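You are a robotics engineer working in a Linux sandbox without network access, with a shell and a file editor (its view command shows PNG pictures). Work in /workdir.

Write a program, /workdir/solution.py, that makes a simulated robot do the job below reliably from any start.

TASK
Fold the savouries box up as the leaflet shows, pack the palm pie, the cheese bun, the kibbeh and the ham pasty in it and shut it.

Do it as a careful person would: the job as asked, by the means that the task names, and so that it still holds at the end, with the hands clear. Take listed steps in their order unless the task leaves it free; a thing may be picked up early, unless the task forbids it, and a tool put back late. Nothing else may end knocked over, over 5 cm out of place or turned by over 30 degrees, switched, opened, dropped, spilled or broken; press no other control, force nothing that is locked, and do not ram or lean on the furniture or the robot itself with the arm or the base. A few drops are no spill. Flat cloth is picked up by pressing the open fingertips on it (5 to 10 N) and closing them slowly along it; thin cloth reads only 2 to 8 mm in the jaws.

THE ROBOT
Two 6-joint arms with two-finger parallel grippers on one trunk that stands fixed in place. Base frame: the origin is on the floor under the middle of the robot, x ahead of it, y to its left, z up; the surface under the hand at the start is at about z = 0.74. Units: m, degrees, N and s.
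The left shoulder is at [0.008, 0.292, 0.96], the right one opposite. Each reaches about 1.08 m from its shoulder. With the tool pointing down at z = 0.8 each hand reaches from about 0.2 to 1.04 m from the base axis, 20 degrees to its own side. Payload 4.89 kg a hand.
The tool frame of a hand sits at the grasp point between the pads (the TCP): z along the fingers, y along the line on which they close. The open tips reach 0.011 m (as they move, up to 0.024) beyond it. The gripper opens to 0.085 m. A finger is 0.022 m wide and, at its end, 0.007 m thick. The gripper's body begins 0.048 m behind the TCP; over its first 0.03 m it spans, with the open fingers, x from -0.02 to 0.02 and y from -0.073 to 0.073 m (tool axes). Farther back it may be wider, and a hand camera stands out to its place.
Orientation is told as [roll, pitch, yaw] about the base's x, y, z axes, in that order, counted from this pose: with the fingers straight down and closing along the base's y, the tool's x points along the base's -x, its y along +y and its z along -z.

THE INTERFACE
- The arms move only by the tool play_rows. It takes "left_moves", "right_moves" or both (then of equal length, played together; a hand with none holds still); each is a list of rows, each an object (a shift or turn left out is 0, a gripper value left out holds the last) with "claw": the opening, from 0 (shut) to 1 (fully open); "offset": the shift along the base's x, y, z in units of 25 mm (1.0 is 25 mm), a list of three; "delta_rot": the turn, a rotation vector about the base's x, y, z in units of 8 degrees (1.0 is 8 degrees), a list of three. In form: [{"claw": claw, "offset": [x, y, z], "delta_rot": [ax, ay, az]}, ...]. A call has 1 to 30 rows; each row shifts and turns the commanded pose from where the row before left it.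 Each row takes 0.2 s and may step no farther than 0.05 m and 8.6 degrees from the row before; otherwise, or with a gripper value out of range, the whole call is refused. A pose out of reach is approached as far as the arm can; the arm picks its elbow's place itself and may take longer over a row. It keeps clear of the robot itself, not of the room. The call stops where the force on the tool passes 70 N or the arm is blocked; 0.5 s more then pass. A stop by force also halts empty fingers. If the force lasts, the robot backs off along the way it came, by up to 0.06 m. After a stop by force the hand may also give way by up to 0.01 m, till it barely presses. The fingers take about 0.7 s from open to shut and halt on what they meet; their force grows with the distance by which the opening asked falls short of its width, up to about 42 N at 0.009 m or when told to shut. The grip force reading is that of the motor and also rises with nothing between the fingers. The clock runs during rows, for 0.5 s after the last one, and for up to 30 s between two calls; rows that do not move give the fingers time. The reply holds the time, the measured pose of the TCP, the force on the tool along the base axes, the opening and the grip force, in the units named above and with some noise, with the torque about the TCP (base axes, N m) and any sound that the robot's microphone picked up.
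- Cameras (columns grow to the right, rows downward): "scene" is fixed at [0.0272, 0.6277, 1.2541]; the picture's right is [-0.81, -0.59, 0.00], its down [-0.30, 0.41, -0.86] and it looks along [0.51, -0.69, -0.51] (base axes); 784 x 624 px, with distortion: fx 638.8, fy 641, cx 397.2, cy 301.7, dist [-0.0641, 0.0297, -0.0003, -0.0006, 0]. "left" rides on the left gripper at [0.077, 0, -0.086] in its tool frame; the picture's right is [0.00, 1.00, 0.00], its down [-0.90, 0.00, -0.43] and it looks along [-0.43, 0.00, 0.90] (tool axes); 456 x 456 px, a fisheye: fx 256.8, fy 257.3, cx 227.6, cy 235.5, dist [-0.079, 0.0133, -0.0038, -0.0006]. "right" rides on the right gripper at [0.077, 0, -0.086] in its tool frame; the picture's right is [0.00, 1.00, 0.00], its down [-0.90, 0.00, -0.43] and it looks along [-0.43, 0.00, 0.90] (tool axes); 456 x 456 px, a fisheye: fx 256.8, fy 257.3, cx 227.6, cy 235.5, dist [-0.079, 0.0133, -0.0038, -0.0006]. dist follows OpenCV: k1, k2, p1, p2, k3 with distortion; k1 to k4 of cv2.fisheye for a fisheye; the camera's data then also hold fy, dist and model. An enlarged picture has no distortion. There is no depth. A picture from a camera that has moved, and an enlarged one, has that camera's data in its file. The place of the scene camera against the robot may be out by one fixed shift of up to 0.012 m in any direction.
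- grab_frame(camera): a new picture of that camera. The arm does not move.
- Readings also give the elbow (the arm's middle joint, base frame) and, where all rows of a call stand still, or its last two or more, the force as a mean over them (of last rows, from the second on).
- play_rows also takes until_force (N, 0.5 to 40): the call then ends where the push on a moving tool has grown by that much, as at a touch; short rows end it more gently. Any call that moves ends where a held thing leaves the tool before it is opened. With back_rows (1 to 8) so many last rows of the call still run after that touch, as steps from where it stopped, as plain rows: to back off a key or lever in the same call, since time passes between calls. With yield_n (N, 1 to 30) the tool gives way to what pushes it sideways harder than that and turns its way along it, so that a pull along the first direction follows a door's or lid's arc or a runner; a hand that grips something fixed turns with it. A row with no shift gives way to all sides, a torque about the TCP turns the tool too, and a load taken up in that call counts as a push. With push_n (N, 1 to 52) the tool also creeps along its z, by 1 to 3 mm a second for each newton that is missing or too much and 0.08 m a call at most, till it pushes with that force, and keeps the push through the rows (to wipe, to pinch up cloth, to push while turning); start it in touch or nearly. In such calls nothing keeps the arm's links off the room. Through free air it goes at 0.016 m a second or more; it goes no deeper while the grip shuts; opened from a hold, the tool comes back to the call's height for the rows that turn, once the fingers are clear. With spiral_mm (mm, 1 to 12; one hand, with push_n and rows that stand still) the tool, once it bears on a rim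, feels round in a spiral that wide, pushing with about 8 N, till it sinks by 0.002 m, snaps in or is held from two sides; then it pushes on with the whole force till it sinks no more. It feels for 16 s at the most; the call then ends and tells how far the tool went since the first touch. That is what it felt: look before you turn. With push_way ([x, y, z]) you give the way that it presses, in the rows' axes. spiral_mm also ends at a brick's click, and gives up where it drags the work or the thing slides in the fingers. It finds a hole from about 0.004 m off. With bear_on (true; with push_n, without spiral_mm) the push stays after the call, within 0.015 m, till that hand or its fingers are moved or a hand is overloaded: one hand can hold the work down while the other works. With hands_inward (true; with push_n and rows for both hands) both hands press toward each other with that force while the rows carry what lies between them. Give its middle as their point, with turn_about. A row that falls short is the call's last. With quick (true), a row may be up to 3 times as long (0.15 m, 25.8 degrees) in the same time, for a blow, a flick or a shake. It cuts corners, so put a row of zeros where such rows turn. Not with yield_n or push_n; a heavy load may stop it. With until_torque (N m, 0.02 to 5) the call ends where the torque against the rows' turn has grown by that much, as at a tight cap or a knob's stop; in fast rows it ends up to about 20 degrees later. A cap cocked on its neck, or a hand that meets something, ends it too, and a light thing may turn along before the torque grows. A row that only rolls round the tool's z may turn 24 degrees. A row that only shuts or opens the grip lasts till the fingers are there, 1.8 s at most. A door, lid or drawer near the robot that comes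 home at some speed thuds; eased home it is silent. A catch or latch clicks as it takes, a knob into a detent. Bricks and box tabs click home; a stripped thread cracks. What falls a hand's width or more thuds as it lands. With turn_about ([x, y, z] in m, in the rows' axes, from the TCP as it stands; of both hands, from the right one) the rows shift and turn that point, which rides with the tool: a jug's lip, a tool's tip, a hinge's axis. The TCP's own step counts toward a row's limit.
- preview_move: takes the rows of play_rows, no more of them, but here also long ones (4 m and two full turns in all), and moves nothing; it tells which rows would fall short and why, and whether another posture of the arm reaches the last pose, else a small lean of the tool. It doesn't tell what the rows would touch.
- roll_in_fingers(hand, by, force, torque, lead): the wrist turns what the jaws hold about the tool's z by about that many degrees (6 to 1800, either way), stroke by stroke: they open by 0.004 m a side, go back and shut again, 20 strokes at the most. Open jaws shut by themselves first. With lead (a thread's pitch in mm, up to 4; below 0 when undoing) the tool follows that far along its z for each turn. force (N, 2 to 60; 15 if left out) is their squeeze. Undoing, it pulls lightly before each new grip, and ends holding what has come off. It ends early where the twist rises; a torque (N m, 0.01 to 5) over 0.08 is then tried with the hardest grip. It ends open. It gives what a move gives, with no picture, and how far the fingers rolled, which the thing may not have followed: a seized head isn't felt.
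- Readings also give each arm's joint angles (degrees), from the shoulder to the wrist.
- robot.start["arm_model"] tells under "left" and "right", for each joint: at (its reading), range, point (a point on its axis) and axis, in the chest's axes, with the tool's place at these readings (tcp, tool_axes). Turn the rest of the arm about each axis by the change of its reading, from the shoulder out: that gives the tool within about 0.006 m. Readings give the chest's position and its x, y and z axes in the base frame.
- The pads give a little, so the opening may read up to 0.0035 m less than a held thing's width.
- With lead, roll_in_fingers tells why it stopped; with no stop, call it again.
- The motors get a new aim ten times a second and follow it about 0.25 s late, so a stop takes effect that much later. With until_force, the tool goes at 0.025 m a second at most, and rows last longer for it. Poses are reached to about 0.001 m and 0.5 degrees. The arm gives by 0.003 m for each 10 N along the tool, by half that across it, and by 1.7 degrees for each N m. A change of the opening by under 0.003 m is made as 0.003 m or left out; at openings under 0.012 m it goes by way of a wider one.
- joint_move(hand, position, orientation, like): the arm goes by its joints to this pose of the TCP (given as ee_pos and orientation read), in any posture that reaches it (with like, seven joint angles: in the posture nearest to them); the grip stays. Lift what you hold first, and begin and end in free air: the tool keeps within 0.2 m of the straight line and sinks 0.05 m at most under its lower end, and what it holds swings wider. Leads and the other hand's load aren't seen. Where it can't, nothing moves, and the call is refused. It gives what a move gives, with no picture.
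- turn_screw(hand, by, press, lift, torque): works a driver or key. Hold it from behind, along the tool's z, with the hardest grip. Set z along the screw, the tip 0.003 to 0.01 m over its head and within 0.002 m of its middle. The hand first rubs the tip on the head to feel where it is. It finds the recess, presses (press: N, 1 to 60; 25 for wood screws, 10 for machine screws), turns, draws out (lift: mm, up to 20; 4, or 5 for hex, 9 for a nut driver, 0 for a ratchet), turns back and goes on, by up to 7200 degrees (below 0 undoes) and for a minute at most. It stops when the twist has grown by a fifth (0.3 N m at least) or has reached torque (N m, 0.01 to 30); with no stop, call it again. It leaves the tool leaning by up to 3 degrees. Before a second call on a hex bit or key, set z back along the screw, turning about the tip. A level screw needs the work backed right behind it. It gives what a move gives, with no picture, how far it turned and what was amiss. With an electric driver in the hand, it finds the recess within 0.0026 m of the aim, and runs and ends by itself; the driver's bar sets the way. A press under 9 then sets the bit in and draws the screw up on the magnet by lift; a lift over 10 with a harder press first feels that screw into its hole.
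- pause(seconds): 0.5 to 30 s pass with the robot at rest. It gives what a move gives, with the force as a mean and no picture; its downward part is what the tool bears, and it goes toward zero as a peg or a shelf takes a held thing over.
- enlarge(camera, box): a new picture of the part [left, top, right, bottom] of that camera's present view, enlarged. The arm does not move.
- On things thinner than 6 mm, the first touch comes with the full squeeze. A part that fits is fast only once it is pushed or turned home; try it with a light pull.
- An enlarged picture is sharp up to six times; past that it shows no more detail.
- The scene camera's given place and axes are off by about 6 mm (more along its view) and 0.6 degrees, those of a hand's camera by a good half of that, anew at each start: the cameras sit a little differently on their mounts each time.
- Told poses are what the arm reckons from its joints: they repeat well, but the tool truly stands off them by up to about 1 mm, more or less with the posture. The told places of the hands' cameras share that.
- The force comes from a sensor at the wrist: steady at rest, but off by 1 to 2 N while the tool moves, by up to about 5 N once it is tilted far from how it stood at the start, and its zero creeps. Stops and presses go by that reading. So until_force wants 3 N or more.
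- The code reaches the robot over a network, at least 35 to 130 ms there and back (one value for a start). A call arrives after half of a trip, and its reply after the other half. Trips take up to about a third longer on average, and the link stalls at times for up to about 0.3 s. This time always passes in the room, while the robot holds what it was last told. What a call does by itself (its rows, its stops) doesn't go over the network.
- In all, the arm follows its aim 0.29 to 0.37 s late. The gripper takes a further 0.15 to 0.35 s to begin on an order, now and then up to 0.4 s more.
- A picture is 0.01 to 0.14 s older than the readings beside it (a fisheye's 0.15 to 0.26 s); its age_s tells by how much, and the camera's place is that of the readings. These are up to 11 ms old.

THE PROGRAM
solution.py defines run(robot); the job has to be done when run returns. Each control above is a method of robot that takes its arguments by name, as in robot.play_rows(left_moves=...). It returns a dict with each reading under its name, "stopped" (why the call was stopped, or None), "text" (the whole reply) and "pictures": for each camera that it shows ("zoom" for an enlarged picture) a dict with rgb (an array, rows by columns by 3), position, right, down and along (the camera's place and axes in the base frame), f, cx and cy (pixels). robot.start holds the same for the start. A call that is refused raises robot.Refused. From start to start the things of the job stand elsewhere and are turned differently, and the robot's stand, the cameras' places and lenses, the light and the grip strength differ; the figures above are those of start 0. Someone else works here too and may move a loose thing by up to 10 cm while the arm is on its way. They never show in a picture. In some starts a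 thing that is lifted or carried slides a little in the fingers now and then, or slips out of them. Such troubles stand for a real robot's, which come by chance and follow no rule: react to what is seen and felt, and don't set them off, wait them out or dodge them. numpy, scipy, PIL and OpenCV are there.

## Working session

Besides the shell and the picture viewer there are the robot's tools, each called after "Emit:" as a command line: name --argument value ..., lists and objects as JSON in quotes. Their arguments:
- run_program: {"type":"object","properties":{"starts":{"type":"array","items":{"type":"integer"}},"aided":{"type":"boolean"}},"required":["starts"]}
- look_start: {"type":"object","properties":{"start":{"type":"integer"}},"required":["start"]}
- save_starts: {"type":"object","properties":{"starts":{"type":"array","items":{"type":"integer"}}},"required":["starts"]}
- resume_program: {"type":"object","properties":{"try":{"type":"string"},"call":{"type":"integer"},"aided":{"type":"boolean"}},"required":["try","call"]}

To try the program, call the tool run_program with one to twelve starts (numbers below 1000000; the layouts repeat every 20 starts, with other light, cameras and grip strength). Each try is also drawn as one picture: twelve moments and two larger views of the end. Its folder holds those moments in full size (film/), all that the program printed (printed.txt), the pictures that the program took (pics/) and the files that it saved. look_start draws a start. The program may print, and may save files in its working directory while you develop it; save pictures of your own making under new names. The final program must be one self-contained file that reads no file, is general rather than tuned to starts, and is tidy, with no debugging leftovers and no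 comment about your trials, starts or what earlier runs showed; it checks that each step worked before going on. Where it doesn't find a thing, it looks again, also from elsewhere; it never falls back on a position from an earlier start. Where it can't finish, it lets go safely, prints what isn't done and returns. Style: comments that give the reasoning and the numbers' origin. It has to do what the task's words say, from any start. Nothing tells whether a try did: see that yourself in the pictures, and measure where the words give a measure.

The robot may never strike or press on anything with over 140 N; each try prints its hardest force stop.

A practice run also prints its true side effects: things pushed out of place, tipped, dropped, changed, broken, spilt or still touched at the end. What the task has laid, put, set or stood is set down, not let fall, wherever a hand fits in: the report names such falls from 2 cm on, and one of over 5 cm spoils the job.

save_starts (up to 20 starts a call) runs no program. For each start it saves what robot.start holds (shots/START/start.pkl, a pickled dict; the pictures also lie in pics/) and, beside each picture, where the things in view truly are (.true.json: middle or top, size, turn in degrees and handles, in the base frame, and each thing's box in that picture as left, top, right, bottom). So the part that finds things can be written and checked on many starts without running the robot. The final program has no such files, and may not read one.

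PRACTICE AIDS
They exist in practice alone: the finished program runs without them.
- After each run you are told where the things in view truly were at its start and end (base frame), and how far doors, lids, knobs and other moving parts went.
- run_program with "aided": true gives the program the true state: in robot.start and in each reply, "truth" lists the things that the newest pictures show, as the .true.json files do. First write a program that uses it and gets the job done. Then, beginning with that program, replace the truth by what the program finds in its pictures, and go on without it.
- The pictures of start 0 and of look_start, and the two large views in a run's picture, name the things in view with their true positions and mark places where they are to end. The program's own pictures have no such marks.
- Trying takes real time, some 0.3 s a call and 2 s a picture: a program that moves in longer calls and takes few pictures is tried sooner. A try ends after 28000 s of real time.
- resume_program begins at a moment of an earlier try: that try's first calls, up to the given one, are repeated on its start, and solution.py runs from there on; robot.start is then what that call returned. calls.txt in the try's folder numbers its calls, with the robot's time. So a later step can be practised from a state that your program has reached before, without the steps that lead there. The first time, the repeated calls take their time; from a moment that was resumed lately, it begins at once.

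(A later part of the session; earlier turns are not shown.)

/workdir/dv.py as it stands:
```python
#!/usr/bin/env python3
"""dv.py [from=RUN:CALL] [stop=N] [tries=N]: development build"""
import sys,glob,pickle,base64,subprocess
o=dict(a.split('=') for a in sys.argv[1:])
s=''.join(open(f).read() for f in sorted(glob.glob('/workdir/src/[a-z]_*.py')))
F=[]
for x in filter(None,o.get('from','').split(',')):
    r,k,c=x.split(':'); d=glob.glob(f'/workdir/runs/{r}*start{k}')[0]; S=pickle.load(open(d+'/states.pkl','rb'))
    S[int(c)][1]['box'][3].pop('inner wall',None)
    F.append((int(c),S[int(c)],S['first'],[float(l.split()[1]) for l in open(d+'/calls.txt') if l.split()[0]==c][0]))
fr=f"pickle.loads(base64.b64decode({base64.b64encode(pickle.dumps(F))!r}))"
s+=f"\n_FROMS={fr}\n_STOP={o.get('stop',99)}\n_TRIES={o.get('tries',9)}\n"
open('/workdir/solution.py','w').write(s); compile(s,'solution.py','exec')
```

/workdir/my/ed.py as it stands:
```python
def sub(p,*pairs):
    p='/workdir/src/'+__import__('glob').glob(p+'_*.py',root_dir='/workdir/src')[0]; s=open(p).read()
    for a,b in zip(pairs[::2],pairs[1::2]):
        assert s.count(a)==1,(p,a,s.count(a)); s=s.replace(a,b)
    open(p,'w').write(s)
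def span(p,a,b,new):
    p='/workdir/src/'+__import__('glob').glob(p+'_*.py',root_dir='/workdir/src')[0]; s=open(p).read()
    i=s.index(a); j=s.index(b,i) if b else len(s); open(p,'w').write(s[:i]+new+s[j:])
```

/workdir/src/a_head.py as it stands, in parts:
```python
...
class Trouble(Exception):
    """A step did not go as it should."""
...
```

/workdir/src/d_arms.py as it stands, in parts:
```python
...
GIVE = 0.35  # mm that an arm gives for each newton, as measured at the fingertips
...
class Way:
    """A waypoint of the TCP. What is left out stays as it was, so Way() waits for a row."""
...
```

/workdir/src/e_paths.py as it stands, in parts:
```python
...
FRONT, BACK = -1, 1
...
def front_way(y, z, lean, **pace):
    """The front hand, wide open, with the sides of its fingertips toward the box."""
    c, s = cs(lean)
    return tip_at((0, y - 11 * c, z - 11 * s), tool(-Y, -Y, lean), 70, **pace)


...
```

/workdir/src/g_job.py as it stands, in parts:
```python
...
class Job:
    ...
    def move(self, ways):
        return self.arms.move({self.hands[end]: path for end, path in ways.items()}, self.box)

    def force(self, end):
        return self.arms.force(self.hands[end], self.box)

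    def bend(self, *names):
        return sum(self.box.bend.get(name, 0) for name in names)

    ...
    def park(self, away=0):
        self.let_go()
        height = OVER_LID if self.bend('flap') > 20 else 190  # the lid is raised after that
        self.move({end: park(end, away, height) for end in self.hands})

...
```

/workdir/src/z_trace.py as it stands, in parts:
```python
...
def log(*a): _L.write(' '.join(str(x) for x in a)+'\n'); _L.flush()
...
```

```bash
cd /workdir; ./lg 050 18 | grep -E 'see#26|DONE|>>>' | cut -c1-150;  ./lg 050 18 | grep close_gently | sed 's/.*)w/w/' | tr -d '\n'; echo;  W=170 ./lg 050 18 'DONE 12'
```

```text
  see#267  [e544 d0.3 b0.000] err(-0.2 -0.5 -0.2)  0.5s 
== DONE 8 raise the lid at call 267, 495s
== DONE 9 pack the palm pie at call 290, 532s
== DONE 10 pack the cheese bun at call 313, 568s
== DONE 11 pack the kibbeh at call 345, 621s
== DONE 12 pack the ham pasty at call 378, 673s
>>> shut the lid: the lid does not stay shut
== DONE 13 shut the lid at call 438, 772s
>>> The box is folded, packed and shut.
w51g1.0  w51g1.2  w43g0.9  w43g1.7  w33  w33  w33g0.5  w32g1.4  w32g1.7  w32g3.2  w37  w36  w36  w36g0.8  w36g1.3  w36g2.6  
== DONE 12 pack the ham pasty at call 378, 673s
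#379 676s park:1183<missing L(0 260 254)w85 R(-1 -140 254)w85  
  see#383  [e556 d0.3 b0.000] err(-0.3 -0.3 -0.2)  0.4s 
  food#383 palm pie foot 3.0 (555 152 102) err(-0.1 1.9 0.0) true in box(24 -26 17) tilt 0
  food#383 cheese bun foot 3.0 (554 206 73) err(-0.6 0.2 0.0) true in box(22 30 17) tilt 0
  food#383 kibbeh foot 3.0 (495 145 52) err(0.2 1.9 1.3) true in box(-36 -35 17) tilt 0
  food#383 ham pasty foot 3.0 (498 206 52) err(-2.0 -0.4 5.6) true in box(-33 28 14) tilt 0
#384 679s park:1183<shut L(-0 260 254)w85 R(-1 -139 254)w85  
#385 680s shut:1348 R(-0 -110 104)w70  
  see#389  [e467 d0.2 b0.000] err(-0.3 -0.2 -0.2)  0.3s 
#391 691s shut:1351 L(-0 57 73)w85 R(-0 -93 37)w70 BW=90 lid=46 
#392 692s shut:1353 L(-0 52 68)w85 lid=56 
#393 694s shut:1353 L(-0 49 64)w85 lid=65 
#394 699s shut:1356 R(-0 -80 56)F(-1 -3 5)w70g0.9 BW=87 lid=68 LF=97 
#395 703s shut:1358 L(-0 49 58)F(-2 2 3)w86g0.9 lid=78 
#396 706s shut:1359 R(-0 -99 109)w70 LF=93 
#397 707s shut:1360 L(1 47 51)w85 lid=88 LF=91 
#398 710s shut:1361 R(-0 -55 60)w70g0.6 lid=91 LF=88 
#399 712s shut:1362 L(0 116 146)w85  
#400 716s shut:1363 L(0 260 179)w85 R(-1 -139 180)w85  
  see#405  [e634 d0.2 b0.000] err(0.1 0.4 -0.4) lid=88/92 LBE=84/90 1.0s 
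>>> shut the lid: the lid does not stay shut
#406 724s back_off:1188<_back L(-2 260 181)w85 R(-1 -137 184)w85  
#407 725s park:1183 L(-1 259 255)w85 R(0 -140 254)w85  
  see#411  [e655 d0.3 b0.000] err(0.2 -0.0 -0.1) lid=99/92 LF=81/87 LBE=83/90 0.9s 
#412 728s park:1183<missing L(-0 260 255)w85 R(0 -140 254)w84  
  see#416  [e657 d0.2 b0.000] err(0.4 0.5 -0.2) lid=99/92 LF=81/87 LBE=83/90 0.3s 
#417 731s park:1183<shut L(0 260 255)w85 R(0 -141 254)w84  
#418 732s shut:1348 R(0 -110 105)w70  
  see#422  [e597 d0.2 b0.000] err(0.2 0.7 -0.3) lid=100/92 LF=81/87 LBE=82/90 0.3s 
#424 743s shut:1351 L(0 56 73)w85 R(-0 -94 36)w70  
#425 744s shut:1353 L(-0 52 68)w85  
#426 746s shut:1353 L(0 49 64)w85  
#427 751s shut:1356 R(0 -81 56)F(-2 -2 6)w70g1.5  
#428 754s shut:1358 L(-0 48 58)w85 R(0 -81 56)F(-1 -1 7)w70g1.7  
#429 757s shut:1359 R(0 -101 108)w70  
#430 759s shut:1360 L(0 46 51)w85  
#431 762s shut:1361 R(-0 -55 59)w70  
#432 764s shut:1362 L(0 116 146)w85  
#433 767s shut:1363 L(0 259 179)w85 R(-1 -140 180)w84  
  see#438  [e576 d0.2 b0.000] err(0.1 0.1 0.2) lid=101/93 LBE=82/90 1.0s 
== DONE 13 shut the lid at call 438, 772s
>>> The box is folded, packed and shut.
```

View /workdir/runs/050_start18/film.png

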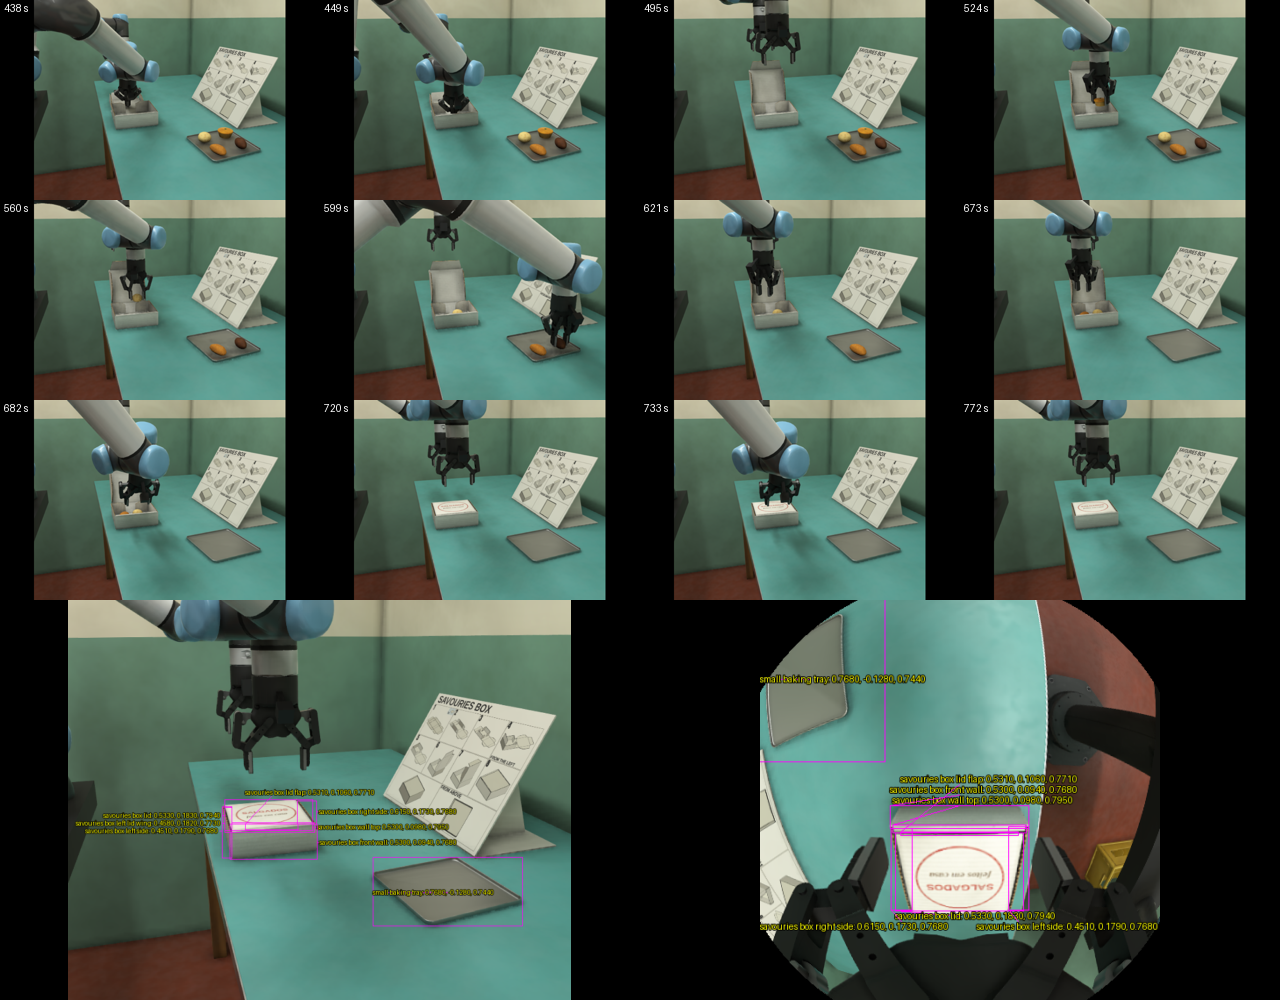

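```bash
cd /workdir; grep -n "def shut" -A32 src/g_job.py | cut -c1-150
```

```text
281:    def shut(self):
282-        """Fold the lid down with the wings inside the sides, tucking the flap behind the front."""
283-        for food in self.missing():
284-            self.pack(food)
285-        self.park()
286-        self.move({FRONT: [front_way(-100, 110, 30)]})
287-        self.see()
288-        # The front hand stands as a stop, or the back hand would only push the box away.
289-        self.move({FRONT: [front_way(-92, 45, 30), front_way(-83.5, 42, 30, step=4)], BACK: straddle_path()})
290-        for lid in (58, 66):
291-            self.move({BACK: [straddle_way(lid, rows=4), Way()]})
292-            if self.force(BACK)[2] > 15:
293-                raise Trouble('a wing caught on a side')
294-        self.move({FRONT: [front_way(-110, 45, 30, step=8), front_way(-112, 85, 0), front_way(-104, 85, 0), Way(),
295-                           front_way(-85, 68, 0, step=5), front_way(-70, 60, 0, step=4), front_way(-70, 53, 0, step=4)]})
296-        self.move({BACK: [straddle_way(72, rows=4), straddle_way(77, rows=4), Way(rows=3), straddle_way(77, 5, rows=2)]})
297-        self.move({FRONT: [front_way(-70, 59, 0, step=4), front_way(-82, 62, 5, step=4), front_way(-90, 110, 10, step=15)]})
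298-        self.move({BACK: [straddle_way(86, 5, rows=4), Way()]})
299-        self.move({FRONT: [front_way(-45, 90, 10), front_way(-45, 61, 10, step=4), Way()]})
300-        self.move({BACK: [Way(by=vec(0, 10, 5), step=5), Way(by=vec(0, 60, 90))]})
301-        self.move({FRONT: [front_way(-45, 58, 10, step=3), Way(rows=4), Way(by=Z * 16, step=4)] + park(FRONT),
302-                   BACK: park(BACK)})
303-        self.arms.settle(3)  # a lid that is not caught takes a moment to spring up
304-        self.see(SHUT)
305-        if self.bend('back wall', 'lid') < 176:
306-            raise Trouble('the lid does not stay shut')
307-
308-    # ---- packing
309-
310-    @property
311-    def packer(self):
312-        return 'right' if self.room.tray.y < self.box.y else 'left'
313-
```

```bash
cd /workdir && cat > my/e1.py <<'E'
exec(open('/workdir/my/ed.py').read())
sub('g','''        self.move({FRONT: [front_way(-45, 58, 10, step=3), Way(rows=4), Way(by=Z * 16, step=4)] + park(FRONT),
                   BACK: park(BACK)})
''','''        self.move({FRONT: [front_way(-45, 58, 10, step=3), Way(rows=4)], BACK: park(BACK)})
        if self.force(FRONT)[2] > 15:
            raise Trouble('something keeps the lid from going down')
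        self.move({FRONT: [Way(by=Z * 16, step=4)] + park(FRONT)})
''',"self.bend('back wall', 'lid') < 176:","self.bend('back wall', 'lid') < 170:")
E
python3 my/e1.py; ./dv.py tries=3; cat > sm <<'E'
#!/bin/sh
# sm RUN : one summary per start
for d in /workdir/runs/$1_start*; do echo "${d##*_start}: $(grep -E '^(== DONE|>>>|GIVE|Traceback|  plan)' $d/log.txt | sed -E 's/== DONE ([0-9]+) .* at call ([0-9]+),.*/\1@\2/; s/^>>> (.{0,110}).*/<\1>/; s/  plan .*-> (\([^)]*\)).*/\1/' | tr '\n' ' ')"; done
E
chmod +x sm
```

```text
(no output)
```

Emit:
run_program --starts '[20,21,22,23,24,25,26,27,28,29,31,39]' --aided true

```text
start 20: the program ran to its end; ended at 716 s after 421 calls; force stops 0; side effects: none; picture: runs/051_start20/film.png
truly, at the start (base frame, m): savouries box middle [0.471, -0.036, 0.741], turned 25.0 degrees; palm pie middle [0.383, -0.283, 0.758], turned -98.0 degrees; savouries box inside top [0.47, -0.034, 0.743], turned 25.0 degrees; cheese bun middle [0.372, -0.365, 0.758], turned -98.0 degrees; kibbeh middle [0.466, -0.294, 0.758], turned -18.0 degrees; ham pasty middle [0.455, -0.376, 0.755], turned 2.0 degrees; savouries box right side middle [0.569, 0.01, 0.741], turned to -0.0 degrees (shut 90.0, open 0.0); savouries box right front ear middle [0.614, -0.087, 0.741], turned to -0.0 degrees (shut 90.0, open 0.0); savouries box front wall middle [0.517, -0.134, 0.741], turned to -0.0 degrees (shut 90.0, open 0.0); savouries box right back ear middle [0.523, 0.108, 0.741], turned to 0.0 degrees (shut 90.0, open 0.0); savouries box wall top middle [0.53, -0.161, 0.741], turned to -0.0 degrees (shut 90.0, open 0.0); savouries box back wall middle [0.425, 0.062, 0.741], turned to -0.0 degrees (shut 90.0, open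 0.0); savouries box leaflet middle [0.808, -0.028, 0.873], turned -94.0 degrees; savouries box inner wall middle [0.542, -0.187, 0.741], turned to -0.0 degrees (shut 90.0, open 0.0); savouries box left side middle [0.373, -0.082, 0.741], turned to -0.0 degrees (shut 90.0, open 0.0); savouries box left front ear middle [0.419, -0.179, 0.741], turned to -0.0 degrees (shut 90.0, open 0.0)
truly, at the end (base frame, m): savouries box middle [0.462, 0.059, 0.741], turned -11.0 degrees; savouries box wall top middle [0.446, -0.018, 0.795], turned to 86.2 degrees (shut 90.0, open 0.0); savouries box front wall middle [0.445, -0.021, 0.768], turned to 89.5 degrees (shut 90.0, open 0.0); savouries box lid flap middle [0.448, -0.01, 0.773], turned to 87.4 degrees (shut 90.0, open 0.0); savouries box inner wall middle [0.447, -0.014, 0.769], turned to 93.0 degrees (shut 90.0, open 0.0); savouries box lid middle [0.463, 0.066, 0.795], turned to 92.3 degrees (shut 90.0, open 0.0); savouries box left lid wing middle [0.389, 0.078, 0.774], turned to 96.6 degrees (shut 90.0, open 0.0); savouries box left side middle [0.382, 0.075, 0.768], turned to 89.3 degrees (shut 90.0, open 0.0); savouries box right side middle [0.542, 0.043, 0.768], turned to 89.3 degrees (shut 90.0, open 0.0); savouries box back wall middle [0.478, 0.14, 0.768], turned to 87.6 degrees (shut 90.0, open 0.0); savouries box left back ear middle [0.426, 0.146, 0.768], turned to 89.6 degrees (shut 90.0, open 0.0); small baking tray middle [0.42, -0.329, 0.744], turned -98.0 degrees; savouries box leaflet middle [0.808, -0.028, 0.873], turned -94.0 degrees
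truly, parts that move: savouries box right side turns from 90 (shut) to 0 (open) degrees: -0 at the start, -0 to 111.5 on the way, 89.3 at the end; savouries box right front ear turns from 90 (shut) to 0 (open) degrees: -0 at the start, -0.6 to 155.6 on the way, 89.6 at the end; savouries box front wall turns from 90 (shut) to 0 (open) degrees: -0 at the start, -0 to 117.2 on the way, 89.5 at the end; savouries box right back ear turns from 90 (shut) to 0 (open) degrees: 0 at the start, -0.6 to 112.8 on the way, 89.5 at the end; savouries box wall top turns from 90 (shut) to 0 (open) degrees: -0 at the start, -0 to 86.3 on the way, 86.2 at the end; savouries box back wall turns from 90 (shut) to 0 (open) degrees: -0 at the start, -0.7 to 90.5 on the way, 87.6 at the end; savouries box inner wall turns from 90 (shut) to 0 (open) degrees: -0 at the start, -0 to 113.5 on the way, 93 at the end; savouries box left side turns from 90 (shut) to 0 (open) degrees: -0 at the start, -0 to 109.1 on the way, 89.3 at the end
fold up a side: ('side', 1) slipped off the pad
pack the ham pasty: the ham pasty slipped out
pack the ham pasty: the ham pasty slipped out
The box is folded, packed and shut.

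start 21: the program ran to its end; ended at 709 s after 416 calls; force stops 0; side effects: none; picture: runs/051_start21/film.png
truly, at the start (base frame, m): savouries box middle [0.422, 0.183, 0.741], turned -4.0 degrees; palm pie middle [0.463, -0.229, 0.758], turned 45.0 degrees; savouries box inside top [0.422, 0.185, 0.743], turned -4.0 degrees; cheese bun middle [0.523, -0.17, 0.758], turned 45.0 degrees; kibbeh middle [0.404, -0.169, 0.758], turned 125.0 degrees; ham pasty middle [0.464, -0.11, 0.755], turned 145.0 degrees; savouries box right back ear middle [0.537, 0.284, 0.741], turned to 0.0 degrees (shut 90.0, open 0.0); savouries box right side middle [0.53, 0.176, 0.741], turned to -0.0 degrees (shut 90.0, open 0.0); savouries box back wall middle [0.429, 0.291, 0.741], turned to -0.0 degrees (shut 90.0, open 0.0); savouries box leaflet middle [0.73, 0.177, 0.873], turned -88.0 degrees; savouries box right lid wing middle [0.533, 0.391, 0.741], turned to 0.0 degrees (shut 90.0, open 0.0); savouries box right front ear middle [0.523, 0.069, 0.741], turned to -0.0 degrees (shut 90.0, open 0.0); savouries box lid middle [0.435, 0.394, 0.741], turned to 0.0 degrees (shut 90.0, open 0.0); savouries box front wall middle [0.416, 0.075, 0.741], turned to -0.0 degrees (shut 90.0, open 0.0); savouries box left back ear middle [0.321, 0.297, 0.741], turned to 0.0 degrees (shut 90.0, open 0.0); savouries box left side middle [0.314, 0.19, 0.741], turned to -0.0 degrees (shut 90.0, open 0.0)
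truly, at the end (base frame, m): savouries box middle [0.481, 0.227, 0.741], turned -5.0 degrees; savouries box wall top middle [0.474, 0.149, 0.794], turned to 93.4 degrees (shut 90.0, open 0.0); savouries box front wall middle [0.474, 0.145, 0.768], turned to 89.5 degrees (shut 90.0, open 0.0); savouries box lid flap middle [0.475, 0.157, 0.771], turned to 86.8 degrees (shut 90.0, open 0.0); savouries box inner wall middle [0.475, 0.152, 0.768], turned to 85.8 degrees (shut 90.0, open 0.0); savouries box lid middle [0.482, 0.234, 0.794], turned to 92.9 degrees (shut 90.0, open 0.0); savouries box left lid wing middle [0.407, 0.237, 0.773], turned to 95.8 degrees (shut 90.0, open 0.0); savouries box right side middle [0.562, 0.22, 0.768], turned to 91.0 degrees (shut 90.0, open 0.0); savouries box left side middle [0.401, 0.234, 0.768], turned to 91.3 degrees (shut 90.0, open 0.0); savouries box back wall middle [0.489, 0.309, 0.768], turned to 87.7 degrees (shut 90.0, open 0.0); savouries box left back ear middle [0.437, 0.31, 0.767], turned to 89.5 degrees (shut 90.0, open 0.0); savouries box leaflet middle [0.732, 0.177, 0.873], turned -88.0 degrees; small baking tray middle [0.464, -0.169, 0.744], turned 45.0 degrees
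truly, parts that move: savouries box right back ear turns from 90 (shut) to 0 (open) degrees: 0 at the start, -0.6 to 113.2 on the way, 89.5 at the end; savouries box right side turns from 90 (shut) to 0 (open) degrees: -0 at the start, -0 to 109.6 on the way, 91 at the end; savouries box back wall turns from 90 (shut) to 0 (open) degrees: -0 at the start, -0.5 to 90.5 on the way, 87.7 at the end; savouries box right lid wing turns from 90 (shut) to 0 (open) degrees: 0 at the start, 0 to 171.8 on the way, 96.1 at the end; savouries box right front ear turns from 90 (shut) to 0 (open) degrees: -0 at the start, -0.6 to 157.5 on the way, 89.6 at the end; savouries box lid turns from 90 (shut) to 0 (open) degrees: 0 at the start, 0 to 92.9 on the way, 92.9 at the end; savouries box front wall turns from 90 (shut) to 0 (open) degrees: -0 at the start, -0 to 121 on the way, 89.5 at the end; savouries box left back ear turns from 90 (shut) to 0 (open) degrees: 0 at the start, -0.5 to 113.8 on the way, 89.5 at the end
lock the front wall: the tabs of the inner wall did not catch
crease a wing: the edge of ('wing', -1) is not where it was seen
The box is folded, packed and shut.

start 22: the program ran to its end; ended at 752 s after 447 calls; force stops 0; side effects: none; picture: runs/051_start22/film.png
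truly, at the start (base frame, m): savouries box middle [0.436, 0.221, 0.741], turned -7.0 degrees; palm pie middle [0.511, -0.176, 0.758], turned 117.0 degrees; savouries box inside top [0.436, 0.222, 0.743], turned -7.0 degrees; cheese bun middle [0.474, -0.101, 0.758], turned 117.0 degrees; kibbeh middle [0.436, -0.214, 0.758], turned -163.0 degrees; ham pasty middle [0.399, -0.14, 0.755], turned -143.0 degrees; savouries box leaflet middle [0.743, 0.182, 0.873], turned -92.0 degrees; savouries box right back ear middle [0.556, 0.315, 0.741], turned to 0.0 degrees (shut 90.0, open 0.0); savouries box right side middle [0.544, 0.208, 0.741], turned to -0.0 degrees (shut 90.0, open 0.0); savouries box right lid wing middle [0.559, 0.422, 0.741], turned to 0.0 degrees (shut 90.0, open 0.0); savouries box back wall middle [0.449, 0.328, 0.741], turned to -0.0 degrees (shut 90.0, open 0.0); savouries box right front ear middle [0.531, 0.101, 0.741], turned to -0.0 degrees (shut 90.0, open 0.0); savouries box lid middle [0.461, 0.431, 0.741], turned to 0.0 degrees (shut 90.0, open 0.0); savouries box front wall middle [0.423, 0.113, 0.741], turned to -0.0 degrees (shut 90.0, open 0.0); savouries box wall top middle [0.42, 0.084, 0.741], turned to -0.0 degrees (shut 90.0, open 0.0); savouries box left back ear middle [0.342, 0.34, 0.741], turned to 0.0 degrees (shut 90.0, open 0.0)
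truly, at the end (base frame, m): savouries box middle [0.491, 0.22, 0.741], turned -6.0 degrees; savouries box wall top middle [0.484, 0.142, 0.794], turned to 93.4 degrees (shut 90.0, open 0.0); savouries box front wall middle [0.483, 0.139, 0.768], turned to 89.5 degrees (shut 90.0, open 0.0); savouries box lid flap middle [0.484, 0.15, 0.772], turned to 87.2 degrees (shut 90.0, open 0.0); savouries box lid middle [0.492, 0.227, 0.794], turned to 92.5 degrees (shut 90.0, open 0.0); savouries box left lid wing middle [0.417, 0.231, 0.774], turned to 96.4 degrees (shut 90.0, open 0.0); savouries box left side middle [0.411, 0.228, 0.768], turned to 91.3 degrees (shut 90.0, open 0.0); savouries box right side middle [0.572, 0.212, 0.768], turned to 91.1 degrees (shut 90.0, open 0.0); savouries box back wall middle [0.499, 0.303, 0.768], turned to 87.6 degrees (shut 90.0, open 0.0); savouries box leaflet middle [0.743, 0.182, 0.873], turned -92.0 degrees; small baking tray middle [0.455, -0.158, 0.744], turned 117.0 degrees
truly, parts that move: savouries box right back ear turns from 90 (shut) to 0 (open) degrees: 0 at the start, -0.4 to 112 on the way, 89.5 at the end; savouries box right side turns from 90 (shut) to 0 (open) degrees: -0 at the start, -0 to 110.6 on the way, 91.1 at the end; savouries box right lid wing turns from 90 (shut) to 0 (open) degrees: 0 at the start, 0 to 172 on the way, 96.4 at the end; savouries box back wall turns from 90 (shut) to 0 (open) degrees: -0 at the start, -0.3 to 90.5 on the way, 87.6 at the end; savouries box right front ear turns from 90 (shut) to 0 (open) degrees: -0 at the start, -0.4 to 156.3 on the way, 89.6 at the end; savouries box lid turns from 90 (shut) to 0 (open) degrees: 0 at the start, 0 to 92.5 on the way, 92.5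 at the end; savouries box front wall turns from 90 (shut) to 0 (open) degrees: -0 at the start, -0 to 117.4 on the way, 89.5 at the end; savouries box wall top turns from 90 (shut) to 0 (open) degrees: -0 at the start, -0 to 95.1 on the way, 93.4 at the end
lock the front wall: the tabs of the inner wall did not catch
pack the ham pasty: the ham pasty slipped out
The box is folded, packed and shut.

start 23: the program ran to its end; ended at 328 s after 184 calls; force stops 0; side effects: none; picture: runs/051_start23/film.png
truly, at the start (base frame, m): savouries box middle [0.519, 0.062, 0.741], turned 19.0 degrees; palm pie middle [0.519, -0.287, 0.758], turned -49.0 degrees; savouries box inside top [0.519, 0.063, 0.743], turned 19.0 degrees; cheese bun middle [0.574, -0.35, 0.758], turned -49.0 degrees; kibbeh middle [0.582, -0.231, 0.758], turned 31.0 degrees; ham pasty middle [0.637, -0.294, 0.755], turned 51.0 degrees; savouries box right side middle [0.622, 0.096, 0.741], turned to -0.0 degrees (shut 90.0, open 0.0); savouries box back wall middle [0.485, 0.164, 0.741], turned to -0.0 degrees (shut 90.0, open 0.0); savouries box right back ear middle [0.587, 0.198, 0.741], turned to 0.0 degrees (shut 90.0, open 0.0); savouries box front wall middle [0.554, -0.041, 0.741], turned to -0.0 degrees (shut 90.0, open 0.0); savouries box right front ear middle [0.656, -0.005, 0.741], turned to -0.0 degrees (shut 90.0, open 0.0); savouries box left side middle [0.417, 0.027, 0.741], turned to -0.0 degrees (shut 90.0, open 0.0); savouries box left back ear middle [0.383, 0.129, 0.741], turned to 0.0 degrees (shut 90.0, open 0.0); savouries box wall top middle [0.564, -0.069, 0.741], turned to -0.0 degrees (shut 90.0, open 0.0); savouries box lid middle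 [0.452, 0.262, 0.741], turned to -0.0 degrees (shut 90.0, open 0.0); savouries box right lid wing middle [0.543, 0.296, 0.741], turned to 0.0 degrees (shut 90.0, open 0.0)
truly, at the end (base frame, m): savouries box middle [0.531, 0.104, 0.742], turned -14.0 degrees; palm pie middle [0.519, -0.287, 0.758], turned -49.0 degrees; savouries box inside top [0.531, 0.106, 0.743], turned -14.0 degrees; cheese bun middle [0.574, -0.35, 0.758], turned -49.0 degrees; kibbeh middle [0.582, -0.231, 0.758], turned 31.0 degrees; ham pasty middle [0.637, -0.294, 0.755], turned 51.0 degrees; savouries box inner wall middle [0.508, 0.014, 0.802], turned to 79.3 degrees (shut 90.0, open 0.0); savouries box wall top middle [0.503, -0.008, 0.786], turned to 20.5 degrees (shut 90.0, open 0.0); savouries box left back ear middle [0.491, 0.202, 0.776], turned to 76.9 degrees (shut 90.0, open 0.0); savouries box right back ear middle [0.614, 0.172, 0.776], turned to 74.3 degrees (shut 90.0, open 0.0); savouries box front wall middle [0.507, 0.009, 0.762], turned to 51.7 degrees (shut 90.0, open 0.0); savouries box right front ear middle [0.572, 0.011, 0.776], turned to 85.7 degrees (shut 90.0, open 0.0); savouries box left front ear middle [0.451, 0.042, 0.776], turned to 86.9 degrees (shut 90.0, open 0.0); savouries box back wall middle [0.558, 0.209, 0.742], turned to 0.0 degrees (shut 90.0, open 0.0); savouries box left side middle [0.443, 0.126, 0.767], turned to 70.6 degrees (shut 90.0, open 0.0); savouries box right side middle [0.619, 0.082, 0.767], turned to 69.9 degrees (shut 90.0, open 0.0)
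truly, parts that move: savouries box right side turns from 90 (shut) to 0 (open) degrees: -0 at the start, -0 to 109.3 on the way, 69.9 at the end; savouries box back wall turns from 90 (shut) to 0 (open) degrees: -0 at the start, -0 to 1.3 on the way, 0 at the end; savouries box right back ear turns from 90 (shut) to 0 (open) degrees: 0 at the start, -0.5 to 112 on the way, 74.3 at the end; savouries box front wall turns from 90 (shut) to 0 (open) degrees: -0 at the start, -0 to 97.2 on the way, 51.7 at the end; savouries box right front ear turns from 90 (shut) to 0 (open) degrees: -0 at the start, -0.5 to 137.6 on the way, 85.7 at the end; savouries box left side turns from 90 (shut) to 0 (open) degrees: -0 at the start, -0 to 110.4 on the way, 70.6 at the end; savouries box left back ear turns from 90 (shut) to 0 (open) degrees: 0 at the start, -1.4 to 88.6 on the way, 76.9 at the end; savouries box wall top turns from 90 (shut) to 0 (open) degrees: -0 at the start, -0 to 44.8 on the way, 20.5 at the end
lock the front wall: the inner wall did not roll down
lock the front wall: the inner wall did not roll down
lock the front wall: the fingers missed the back ears

start 24: the program ran to its end; ended at 357 s after 200 calls; force stops 0; side effects: none; picture: runs/051_start24/film.png
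truly, at the start (base frame, m): savouries box middle [0.435, 0.199, 0.741], turned 41.0 degrees; palm pie middle [0.561, -0.249, 0.758], turned 88.0 degrees; savouries box inside top [0.434, 0.2, 0.743], turned 41.0 degrees; cheese bun middle [0.565, -0.165, 0.758], turned 88.0 degrees; kibbeh middle [0.477, -0.245, 0.758], turned 168.0 degrees; ham pasty middle [0.48, -0.162, 0.755], turned -172.0 degrees; savouries box leaflet middle [0.766, 0.234, 0.873], turned -73.0 degrees; savouries box right front ear middle [0.588, 0.189, 0.741], turned to -0.0 degrees (shut 90.0, open 0.0); savouries box right side middle [0.517, 0.27, 0.741], turned to -0.0 degrees (shut 90.0, open 0.0); savouries box wall top middle [0.526, 0.095, 0.741], turned to -0.0 degrees (shut 90.0, open 0.0); savouries box front wall middle [0.507, 0.117, 0.741], turned to -0.0 degrees (shut 90.0, open 0.0); savouries box inner wall middle [0.546, 0.072, 0.741], turned to -0.0 degrees (shut 90.0, open 0.0); small baking tray middle [0.52, -0.205, 0.744], turned 88.0 degrees; savouries box right back ear middle [0.446, 0.351, 0.741], turned to 0.0 degrees (shut 90.0, open 0.0); savouries box left front ear middle [0.425, 0.047, 0.741], turned to -0.0 degrees (shut 90.0, open 0.0); savouries box back wall middle [0.364, 0.28, 0.741], turned to -0.0 degrees (shut 90.0, open 0.0)
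truly, at the end (base frame, m): savouries box middle [0.416, 0.038, 0.742], turned -17.0 degrees; palm pie middle [0.56, -0.25, 0.758], turned 89.0 degrees; savouries box inside top [0.416, 0.04, 0.743], turned -17.0 degrees; cheese bun middle [0.563, -0.167, 0.758], turned 89.0 degrees; kibbeh middle [0.476, -0.248, 0.758], turned 169.0 degrees; ham pasty middle [0.479, -0.165, 0.755], turned -171.0 degrees; savouries box inner wall middle [0.396, -0.028, 0.802], turned to 48.3 degrees (shut 90.0, open 0.0); savouries box wall top middle [0.388, -0.055, 0.795], turned to 50.1 degrees (shut 90.0, open 0.0); savouries box front wall middle [0.39, -0.048, 0.767], turned to 70.7 degrees (shut 90.0, open 0.0); savouries box right back ear middle [0.495, 0.102, 0.772], turned to 80.4 degrees (shut 90.0, open 0.0); savouries box right front ear middle [0.447, -0.055, 0.772], turned to 85.3 degrees (shut 90.0, open 0.0); savouries box left back ear middle [0.385, 0.135, 0.772], turned to 78.8 degrees (shut 90.0, open 0.0); savouries box left front ear middle [0.338, -0.022, 0.772], turned to 85.3 degrees (shut 90.0, open 0.0); savouries box back wall middle [0.447, 0.142, 0.742], turned to 0.1 degrees (shut 90.0, open 0.0); savouries box right side middle [0.498, 0.014, 0.768], turned to 80.6 degrees (shut 90.0, open 0.0); savouries box left side middle [0.334, 0.063, 0.768], turned to 80.6 degrees (shut 90.0, open 0.0)
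truly, parts that move: savouries box right front ear turns from 90 (shut) to 0 (open) degrees: -0 at the start, -0.8 to 157.1 on the way, 85.3 at the end; savouries box right side turns from 90 (shut) to 0 (open) degrees: -0 at the start, -0 to 111.2 on the way, 80.6 at the end; savouries box wall top turns from 90 (shut) to 0 (open) degrees: -0 at the start, -0 to 98.3 on the way, 50.1 at the end; savouries box front wall turns from 90 (shut) to 0 (open) degrees: -0 at the start, -0 to 118.7 on the way, 70.7 at the end; savouries box inner wall turns from 90 (shut) to 0 (open) degrees: -0 at the start, -0 to 94.3 on the way, 48.3 at the end; savouries box right back ear turns from 90 (shut) to 0 (open) degrees: 0 at the start, -0.8 to 110.8 on the way, 80.4 at the end; savouries box left front ear turns from 90 (shut) to 0 (open) degrees: -0 at the start, -1.4 to 155.7 on the way, 85.3 at the end; savouries box back wall turns from 90 (shut) to 0 (open) degrees: -0 at the start, -0 to 0.2 on the way, 0.1 at the end
lock the front wall: the inner wall did not roll down
lock the front wall: the inner wall did not roll down
lock the front wall: the inner wall did not roll down

start 25: the program ran to its end; ended at 17 s after 10 calls; force stops 0; side effects: none; picture: runs/051_start25/film.png
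truly, at the start (base frame, m): savouries box middle [0.464, 0.3, 0.741], turned 7.0 degrees; palm pie middle [0.504, -0.085, 0.758], turned 132.0 degrees; savouries box inside top [0.464, 0.302, 0.743], turned 7.0 degrees; cheese bun middle [0.449, -0.022, 0.758], turned 132.0 degrees; kibbeh middle [0.441, -0.141, 0.758], turned -148.0 degrees; ham pasty middle [0.386, -0.078, 0.755], turned -128.0 degrees; savouries box back wall middle [0.451, 0.408, 0.741], turned to -0.0 degrees (shut 90.0, open 0.0); savouries box right back ear middle [0.558, 0.42, 0.741], turned to 0.0 degrees (shut 90.0, open 0.0); small baking tray middle [0.445, -0.081, 0.744], turned 132.0 degrees; savouries box right side middle [0.571, 0.314, 0.741], turned to -0.0 degrees (shut 90.0, open 0.0); savouries box lid middle [0.438, 0.51, 0.741], turned to 0.0 degrees (shut 90.0, open 0.0); savouries box right lid wing middle [0.534, 0.525, 0.741], turned to 0.0 degrees (shut 90.0, open 0.0); savouries box left back ear middle [0.343, 0.393, 0.741], turned to 0.0 degrees (shut 90.0, open 0.0); savouries box left side middle [0.357, 0.287, 0.741], turned to -0.0 degrees (shut 90.0, open 0.0); savouries box front wall middle [0.477, 0.193, 0.741], turned to -0.0 degrees (shut 90.0, open 0.0); savouries box right front ear middle [0.585, 0.207, 0.741], turned to -0.0 degrees (shut 90.0, open 0.0)
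truly, at the end (base frame, m): savouries box middle [0.464, 0.3, 0.741], turned 7.0 degrees; palm pie middle [0.504, -0.085, 0.758], turned 132.0 degrees; savouries box inside top [0.464, 0.302, 0.743], turned 7.0 degrees; cheese bun middle [0.449, -0.022, 0.758], turned 132.0 degrees; kibbeh middle [0.441, -0.141, 0.758], turned -148.0 degrees; ham pasty middle [0.386, -0.078, 0.755], turned -128.0 degrees; savouries box lid middle [0.438, 0.51, 0.741], turned to 0.0 degrees (shut 90.0, open 0.0); savouries box left front ear middle [0.37, 0.18, 0.741], turned to -0.0 degrees (shut 90.0, open 0.0); savouries box front wall middle [0.477, 0.193, 0.741], turned to -0.0 degrees (shut 90.0, open 0.0); savouries box wall top middle [0.481, 0.163, 0.741], turned to -0.0 degrees (shut 90.0, open 0.0); savouries box left lid wing middle [0.341, 0.501, 0.741], turned to 0.0 degrees (shut 90.0, open 0.0); savouries box back wall middle [0.451, 0.408, 0.741], turned to -0.0 degrees (shut 90.0, open 0.0); savouries box inner wall middle [0.485, 0.134, 0.741], turned to -0.0 degrees (shut 90.0, open 0.0); savouries box left back ear middle [0.343, 0.393, 0.741], turned to 0.0 degrees (shut 90.0, open 0.0); savouries box left side middle [0.357, 0.287, 0.741], turned to -0.0 degrees (shut 90.0, open 0.0); savouries box right lid wing middle [0.534, 0.525, 0.741], turned to 0.0 degrees (shut 90.0, open 0.0)
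truly, parts that move: savouries box back wall turns from 90 (shut) to 0 (open) degrees: -0 at the start, -0 to -0 on the way, -0 at the end; savouries box right back ear turns from 90 (shut) to 0 (open) degrees: 0 at the start, 0 to 0 on the way, 0 at the end; savouries box right side turns from 90 (shut) to 0 (open) degrees: -0 at the start, -0 to -0 on the way, -0 at the end; savouries box lid turns from 90 (shut) to 0 (open) degrees: 0 at the start, 0 to 0 on the way, 0 at the end; savouries box right lid wing turns from 90 (shut) to 0 (open) degrees: 0 at the start, 0 to 0 on the way, 0 at the end; savouries box left back ear turns from 90 (shut) to 0 (open) degrees: 0 at the start, 0 to 0 on the way, 0 at the end; savouries box left side turns from 90 (shut) to 0 (open) degrees: -0 at the start, -0 to -0 on the way, -0 at the end; savouries box front wall turns from 90 (shut) to 0 (open) degrees: -0 at the start, -0 to -0 on the way, -0 at the end
Nothing is done: a move fell short (out of reach)

start 26: the program ran to its end; ended at 761 s after 445 calls; force stops 0; side effects: none; picture: runs/051_start26/film.png
truly, at the start (base frame, m): savouries box middle [0.427, 0.143, 0.741], turned 12.0 degrees; palm pie middle [0.369, -0.109, 0.758], turned -91.0 degrees; savouries box inside top [0.427, 0.145, 0.743], turned 12.0 degrees; cheese bun middle [0.367, -0.192, 0.758], turned -91.0 degrees; kibbeh middle [0.453, -0.111, 0.758], turned -11.0 degrees; ham pasty middle [0.451, -0.195, 0.755], turned 9.0 degrees; savouries box leaflet middle [0.765, 0.044, 0.873], turned -109.0 degrees; savouries box right side middle [0.533, 0.166, 0.741], turned to -0.0 degrees (shut 90.0, open 0.0); savouries box right front ear middle [0.555, 0.06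, 0.741], turned to -0.0 degrees (shut 90.0, open 0.0); savouries box right back ear middle [0.51, 0.271, 0.741], turned to 0.0 degrees (shut 90.0, open 0.0); small baking tray middle [0.41, -0.152, 0.744], turned -91.0 degrees; savouries box front wall middle [0.45, 0.037, 0.741], turned to -0.0 degrees (shut 90.0, open 0.0); savouries box wall top middle [0.456, 0.008, 0.741], turned to -0.0 degrees (shut 90.0, open 0.0); savouries box back wall middle [0.404, 0.249, 0.741], turned to -0.0 degrees (shut 90.0, open 0.0); savouries box inner wall middle [0.462, -0.021, 0.741], turned to -0.0 degrees (shut 90.0, open 0.0); savouries box right lid wing middle [0.477, 0.373, 0.741], turned to 0.0 degrees (shut 90.0, open 0.0)
truly, at the end (base frame, m): savouries box middle [0.51, 0.172, 0.741], turned -3.0 degrees; palm pie middle [0.532, 0.145, 0.757], turned -97.0 degrees; savouries box inside top [0.51, 0.174, 0.743], turned -3.0 degrees; cheese bun middle [0.531, 0.195, 0.757], turned -61.0 degrees; kibbeh middle [0.473, 0.139, 0.757], turned 49.0 degrees; ham pasty middle [0.481, 0.193, 0.754], turned 41.0 degrees; savouries box wall top middle [0.505, 0.094, 0.795], turned to 83.8 degrees (shut 90.0, open 0.0); savouries box lid flap middle [0.516, 0.281, 0.927], turned to 31.8 degrees (shut 90.0, open 0.0); savouries box lid middle [0.517, 0.299, 0.833], turned to 77.7 degrees (shut 90.0, open 0.0); savouries box front wall middle [0.505, 0.091, 0.768], turned to 89.5 degrees (shut 90.0, open 0.0); savouries box inner wall middle [0.505, 0.098, 0.769], turned to 95.3 degrees (shut 90.0, open 0.0); savouries box right lid wing middle [0.59, 0.275, 0.835], turned to 97.1 degrees (shut 90.0, open 0.0); savouries box left lid wing middle [0.441, 0.283, 0.835], turned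 to 97.1 degrees (shut 90.0, open 0.0); savouries box right side middle [0.592, 0.168, 0.768], turned to 88.7 degrees (shut 90.0, open 0.0); savouries box left side middle [0.428, 0.177, 0.768], turned to 88.7 degrees (shut 90.0, open 0.0); savouries box back wall middle [0.516, 0.279, 0.749], turned to 16.2 degrees (shut 90.0, open 0.0)
truly, parts that move: savouries box right side turns from 90 (shut) to 0 (open) degrees: -0 at the start, -0 to 109.9 on the way, 88.7 at the end; savouries box right front ear turns from 90 (shut) to 0 (open) degrees: -0 at the start, -0.4 to 157 on the way, 89.6 at the end; savouries box right back ear turns from 90 (shut) to 0 (open) degrees: 0 at the start, -0.4 to 172 on the way, 172 at the end; savouries box front wall turns from 90 (shut) to 0 (open) degrees: -0 at the start, -0 to 120.4 on the way, 89.5 at the end; savouries box wall top turns from 90 (shut) to 0 (open) degrees: -0 at the start, -0 to 91.9 on the way, 83.8 at the end; savouries box back wall turns from 90 (shut) to 0 (open) degrees: -0 at the start, -1 to 36.1 on the way, 16.2 at the end; savouries box inner wall turns from 90 (shut) to 0 (open) degrees: -0 at the start, -0 to 110 on the way, 95.3 at the end; savouries box right lid wing turns from 90 (shut) to 0 (open) degrees: 0 at the start, 0 to 172 on the way, 97.1 at the end
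lock the front wall: the inner wall did not roll down
shut the lid: the lid does not stay shut
shut the lid: the lid does not stay shut
shut the lid: the lid does not stay shut

start 27: the program ran to its end; ended at 610 s after 323 calls; force stops 3, the hardest at 85 N; side effects: pp box flap is still touched; picture: runs/051_start27/film.png
truly, at the start (base frame, m): savouries box middle [0.481, 0.281, 0.741], turned -48.0 degrees; palm pie middle [0.556, -0.104, 0.758], turned 170.0 degrees; savouries box inside top [0.482, 0.282, 0.743], turned -48.0 degrees; cheese bun middle [0.473, -0.089, 0.758], turned 170.0 degrees; kibbeh middle [0.541, -0.187, 0.758], turned -110.0 degrees; ham pasty middle [0.459, -0.172, 0.755], turned -90.0 degrees; savouries box right side middle [0.553, 0.201, 0.741], turned to -0.0 degrees (shut 90.0, open 0.0); savouries box right front ear middle [0.473, 0.129, 0.741], turned to -0.0 degrees (shut 90.0, open 0.0); savouries box front wall middle [0.4, 0.209, 0.741], turned to -0.0 degrees (shut 90.0, open 0.0); savouries box right back ear middle [0.633, 0.273, 0.741], turned to 0.0 degrees (shut 90.0, open 0.0); savouries box wall top middle [0.378, 0.189, 0.741], turned to -0.0 degrees (shut 90.0, open 0.0); small baking tray middle [0.507, -0.138, 0.744], turned 170.0 degrees; savouries box back wall middle [0.561, 0.353, 0.741], turned to -0.0 degrees (shut 90.0, open 0.0); savouries box inner wall middle [0.356, 0.169, 0.741], turned to 0.0 degrees (shut 90.0, open 0.0); savouries box left side middle [0.408, 0.361, 0.741], turned to -0.0 degrees (shut 90.0, open 0.0); savouries box left front ear middle [0.329, 0.289, 0.741], turned to -0.0 degrees (shut 90.0, open 0.0)
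truly, at the end (base frame, m): savouries box middle [0.487, 0.041, 0.741], turned -9.0 degrees; palm pie middle [0.555, -0.104, 0.758], turned 170.0 degrees; savouries box inside top [0.487, 0.043, 0.743], turned -9.0 degrees; cheese bun middle [0.473, -0.089, 0.758], turned 170.0 degrees; kibbeh middle [0.541, -0.187, 0.758], turned -110.0 degrees; ham pasty middle [0.459, -0.173, 0.755], turned -90.0 degrees; savouries box lid flap middle [0.509, 0.174, 0.911], turned to 52.6 degrees (shut 90.0, open 0.0); savouries box lid middle [0.51, 0.182, 0.82], turned to 81.2 degrees (shut 90.0, open 0.0); savouries box left lid wing middle [0.436, 0.174, 0.826], turned to 102.6 degrees (shut 90.0, open 0.0); savouries box right lid wing middle [0.581, 0.15, 0.826], turned to 96.5 degrees (shut 90.0, open 0.0); savouries box wall top middle [0.474, -0.037, 0.794], turned to 93.2 degrees (shut 90.0, open 0.0); savouries box inner wall middle [0.475, -0.033, 0.768], turned to 86.0 degrees (shut 90.0, open 0.0); savouries box left side middle [0.406, 0.054, 0.768], turned to 89.8 degrees (shut 90.0, open 0.0); savouries box left back ear middle [0.449, 0.132, 0.768], turned to 80.0 degrees (shut 90.0, open 0.0); savouries box right side middle [0.568, 0.027, 0.768], turned to 89.5 degrees (shut 90.0, open 0.0); savouries box front wall middle [0.473, -0.04, 0.768], turned to 89.5 degrees (shut 90.0, open 0.0)
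truly, parts that move: savouries box right side turns from 90 (shut) to 0 (open) degrees: -0 at the start, -0 to 110 on the way, 89.5 at the end; savouries box right front ear turns from 90 (shut) to 0 (open) degrees: -0 at the start, -0.6 to 149.6 on the way, 89.6 at the end; savouries box front wall turns from 90 (shut) to 0 (open) degrees: -0 at the start, -0 to 106.5 on the way, 89.5 at the end; savouries box right back ear turns from 90 (shut) to 0 (open) degrees: 0 at the start, -0.6 to 114.2 on the way, 78.8 at the end; savouries box wall top turns from 90 (shut) to 0 (open) degrees: -0 at the start, -0 to 95 on the way, 93.2 at the end; savouries box back wall turns from 90 (shut) to 0 (open) degrees: -0 at the start, -1.1 to 12.8 on the way, 1.6 at the end; savouries box inner wall turns from 90 (shut) to 0 (open) degrees: 0 at the start, 0 to 138.3 on the way, 86 at the end; savouries box left side turns from 90 (shut) to 0 (open) degrees: -0 at the start, -0 to 110.9 on the way, 89.8 at the end
fold up a side: a move fell short (out of reach)
lock the front wall: the inner wall did not roll down
lock the front wall: the tabs of the inner wall did not catch
raise the lid: a move fell short (stopped in row 10 (left hand): the force on the tool passed its limit at 80 N (the readings are from after the stop); the commanded pose is now the measured one)
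raise the lid: a move fell short (stopped in row 9 (left hand): the force on the tool passed its limit at 83 N (the readings are from after the stop); the commanded pose is now the measured one)
raise the lid: a move fell short (stopped in row 9 (left hand): the force on the tool passed its limit at 85 N (the readings are from after the stop); the commanded pose is now the measured one)

start 28: the program ran to its end; ended at 709 s after 408 calls; force stops 0; side effects: pp pasty was dropped, not set down; ham pasty was let fall 5 cm into its place; picture: runs/051_start28/film.png
truly, at the start (base frame, m): savouries box middle [0.428, 0.097, 0.741], turned -12.0 degrees; palm pie middle [0.494, -0.324, 0.758], turned 36.0 degrees; savouries box inside top [0.428, 0.099, 0.743], turned -12.0 degrees; cheese bun middle [0.562, -0.275, 0.758], turned 36.0 degrees; kibbeh middle [0.445, -0.256, 0.758], turned 116.0 degrees; ham pasty middle [0.512, -0.207, 0.755], turned 136.0 degrees; savouries box right back ear middle [0.557, 0.179, 0.741], turned to 0.0 degrees (shut 90.0, open 0.0); savouries box right side middle [0.534, 0.074, 0.741], turned to -0.0 degrees (shut 90.0, open 0.0); savouries box back wall middle [0.451, 0.203, 0.741], turned to -0.0 degrees (shut 90.0, open 0.0); savouries box right lid wing middle [0.569, 0.286, 0.741], turned to 0.0 degrees (shut 90.0, open 0.0); savouries box leaflet middle [0.791, 0.194, 0.873], turned -103.0 degrees; savouries box right front ear middle [0.511, -0.031, 0.741], turned to -0.0 degrees (shut 90.0, open 0.0); savouries box lid middle [0.473, 0.304, 0.741], turned to 0.0 degrees (shut 90.0, open 0.0); savouries box front wall middle [0.405, -0.008, 0.741], turned to -0.0 degrees (shut 90.0, open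 0.0); savouries box left back ear middle [0.346, 0.226, 0.741], turned to 0.0 degrees (shut 90.0, open 0.0); savouries box left side middle [0.322, 0.121, 0.741], turned to -0.0 degrees (shut 90.0, open 0.0)
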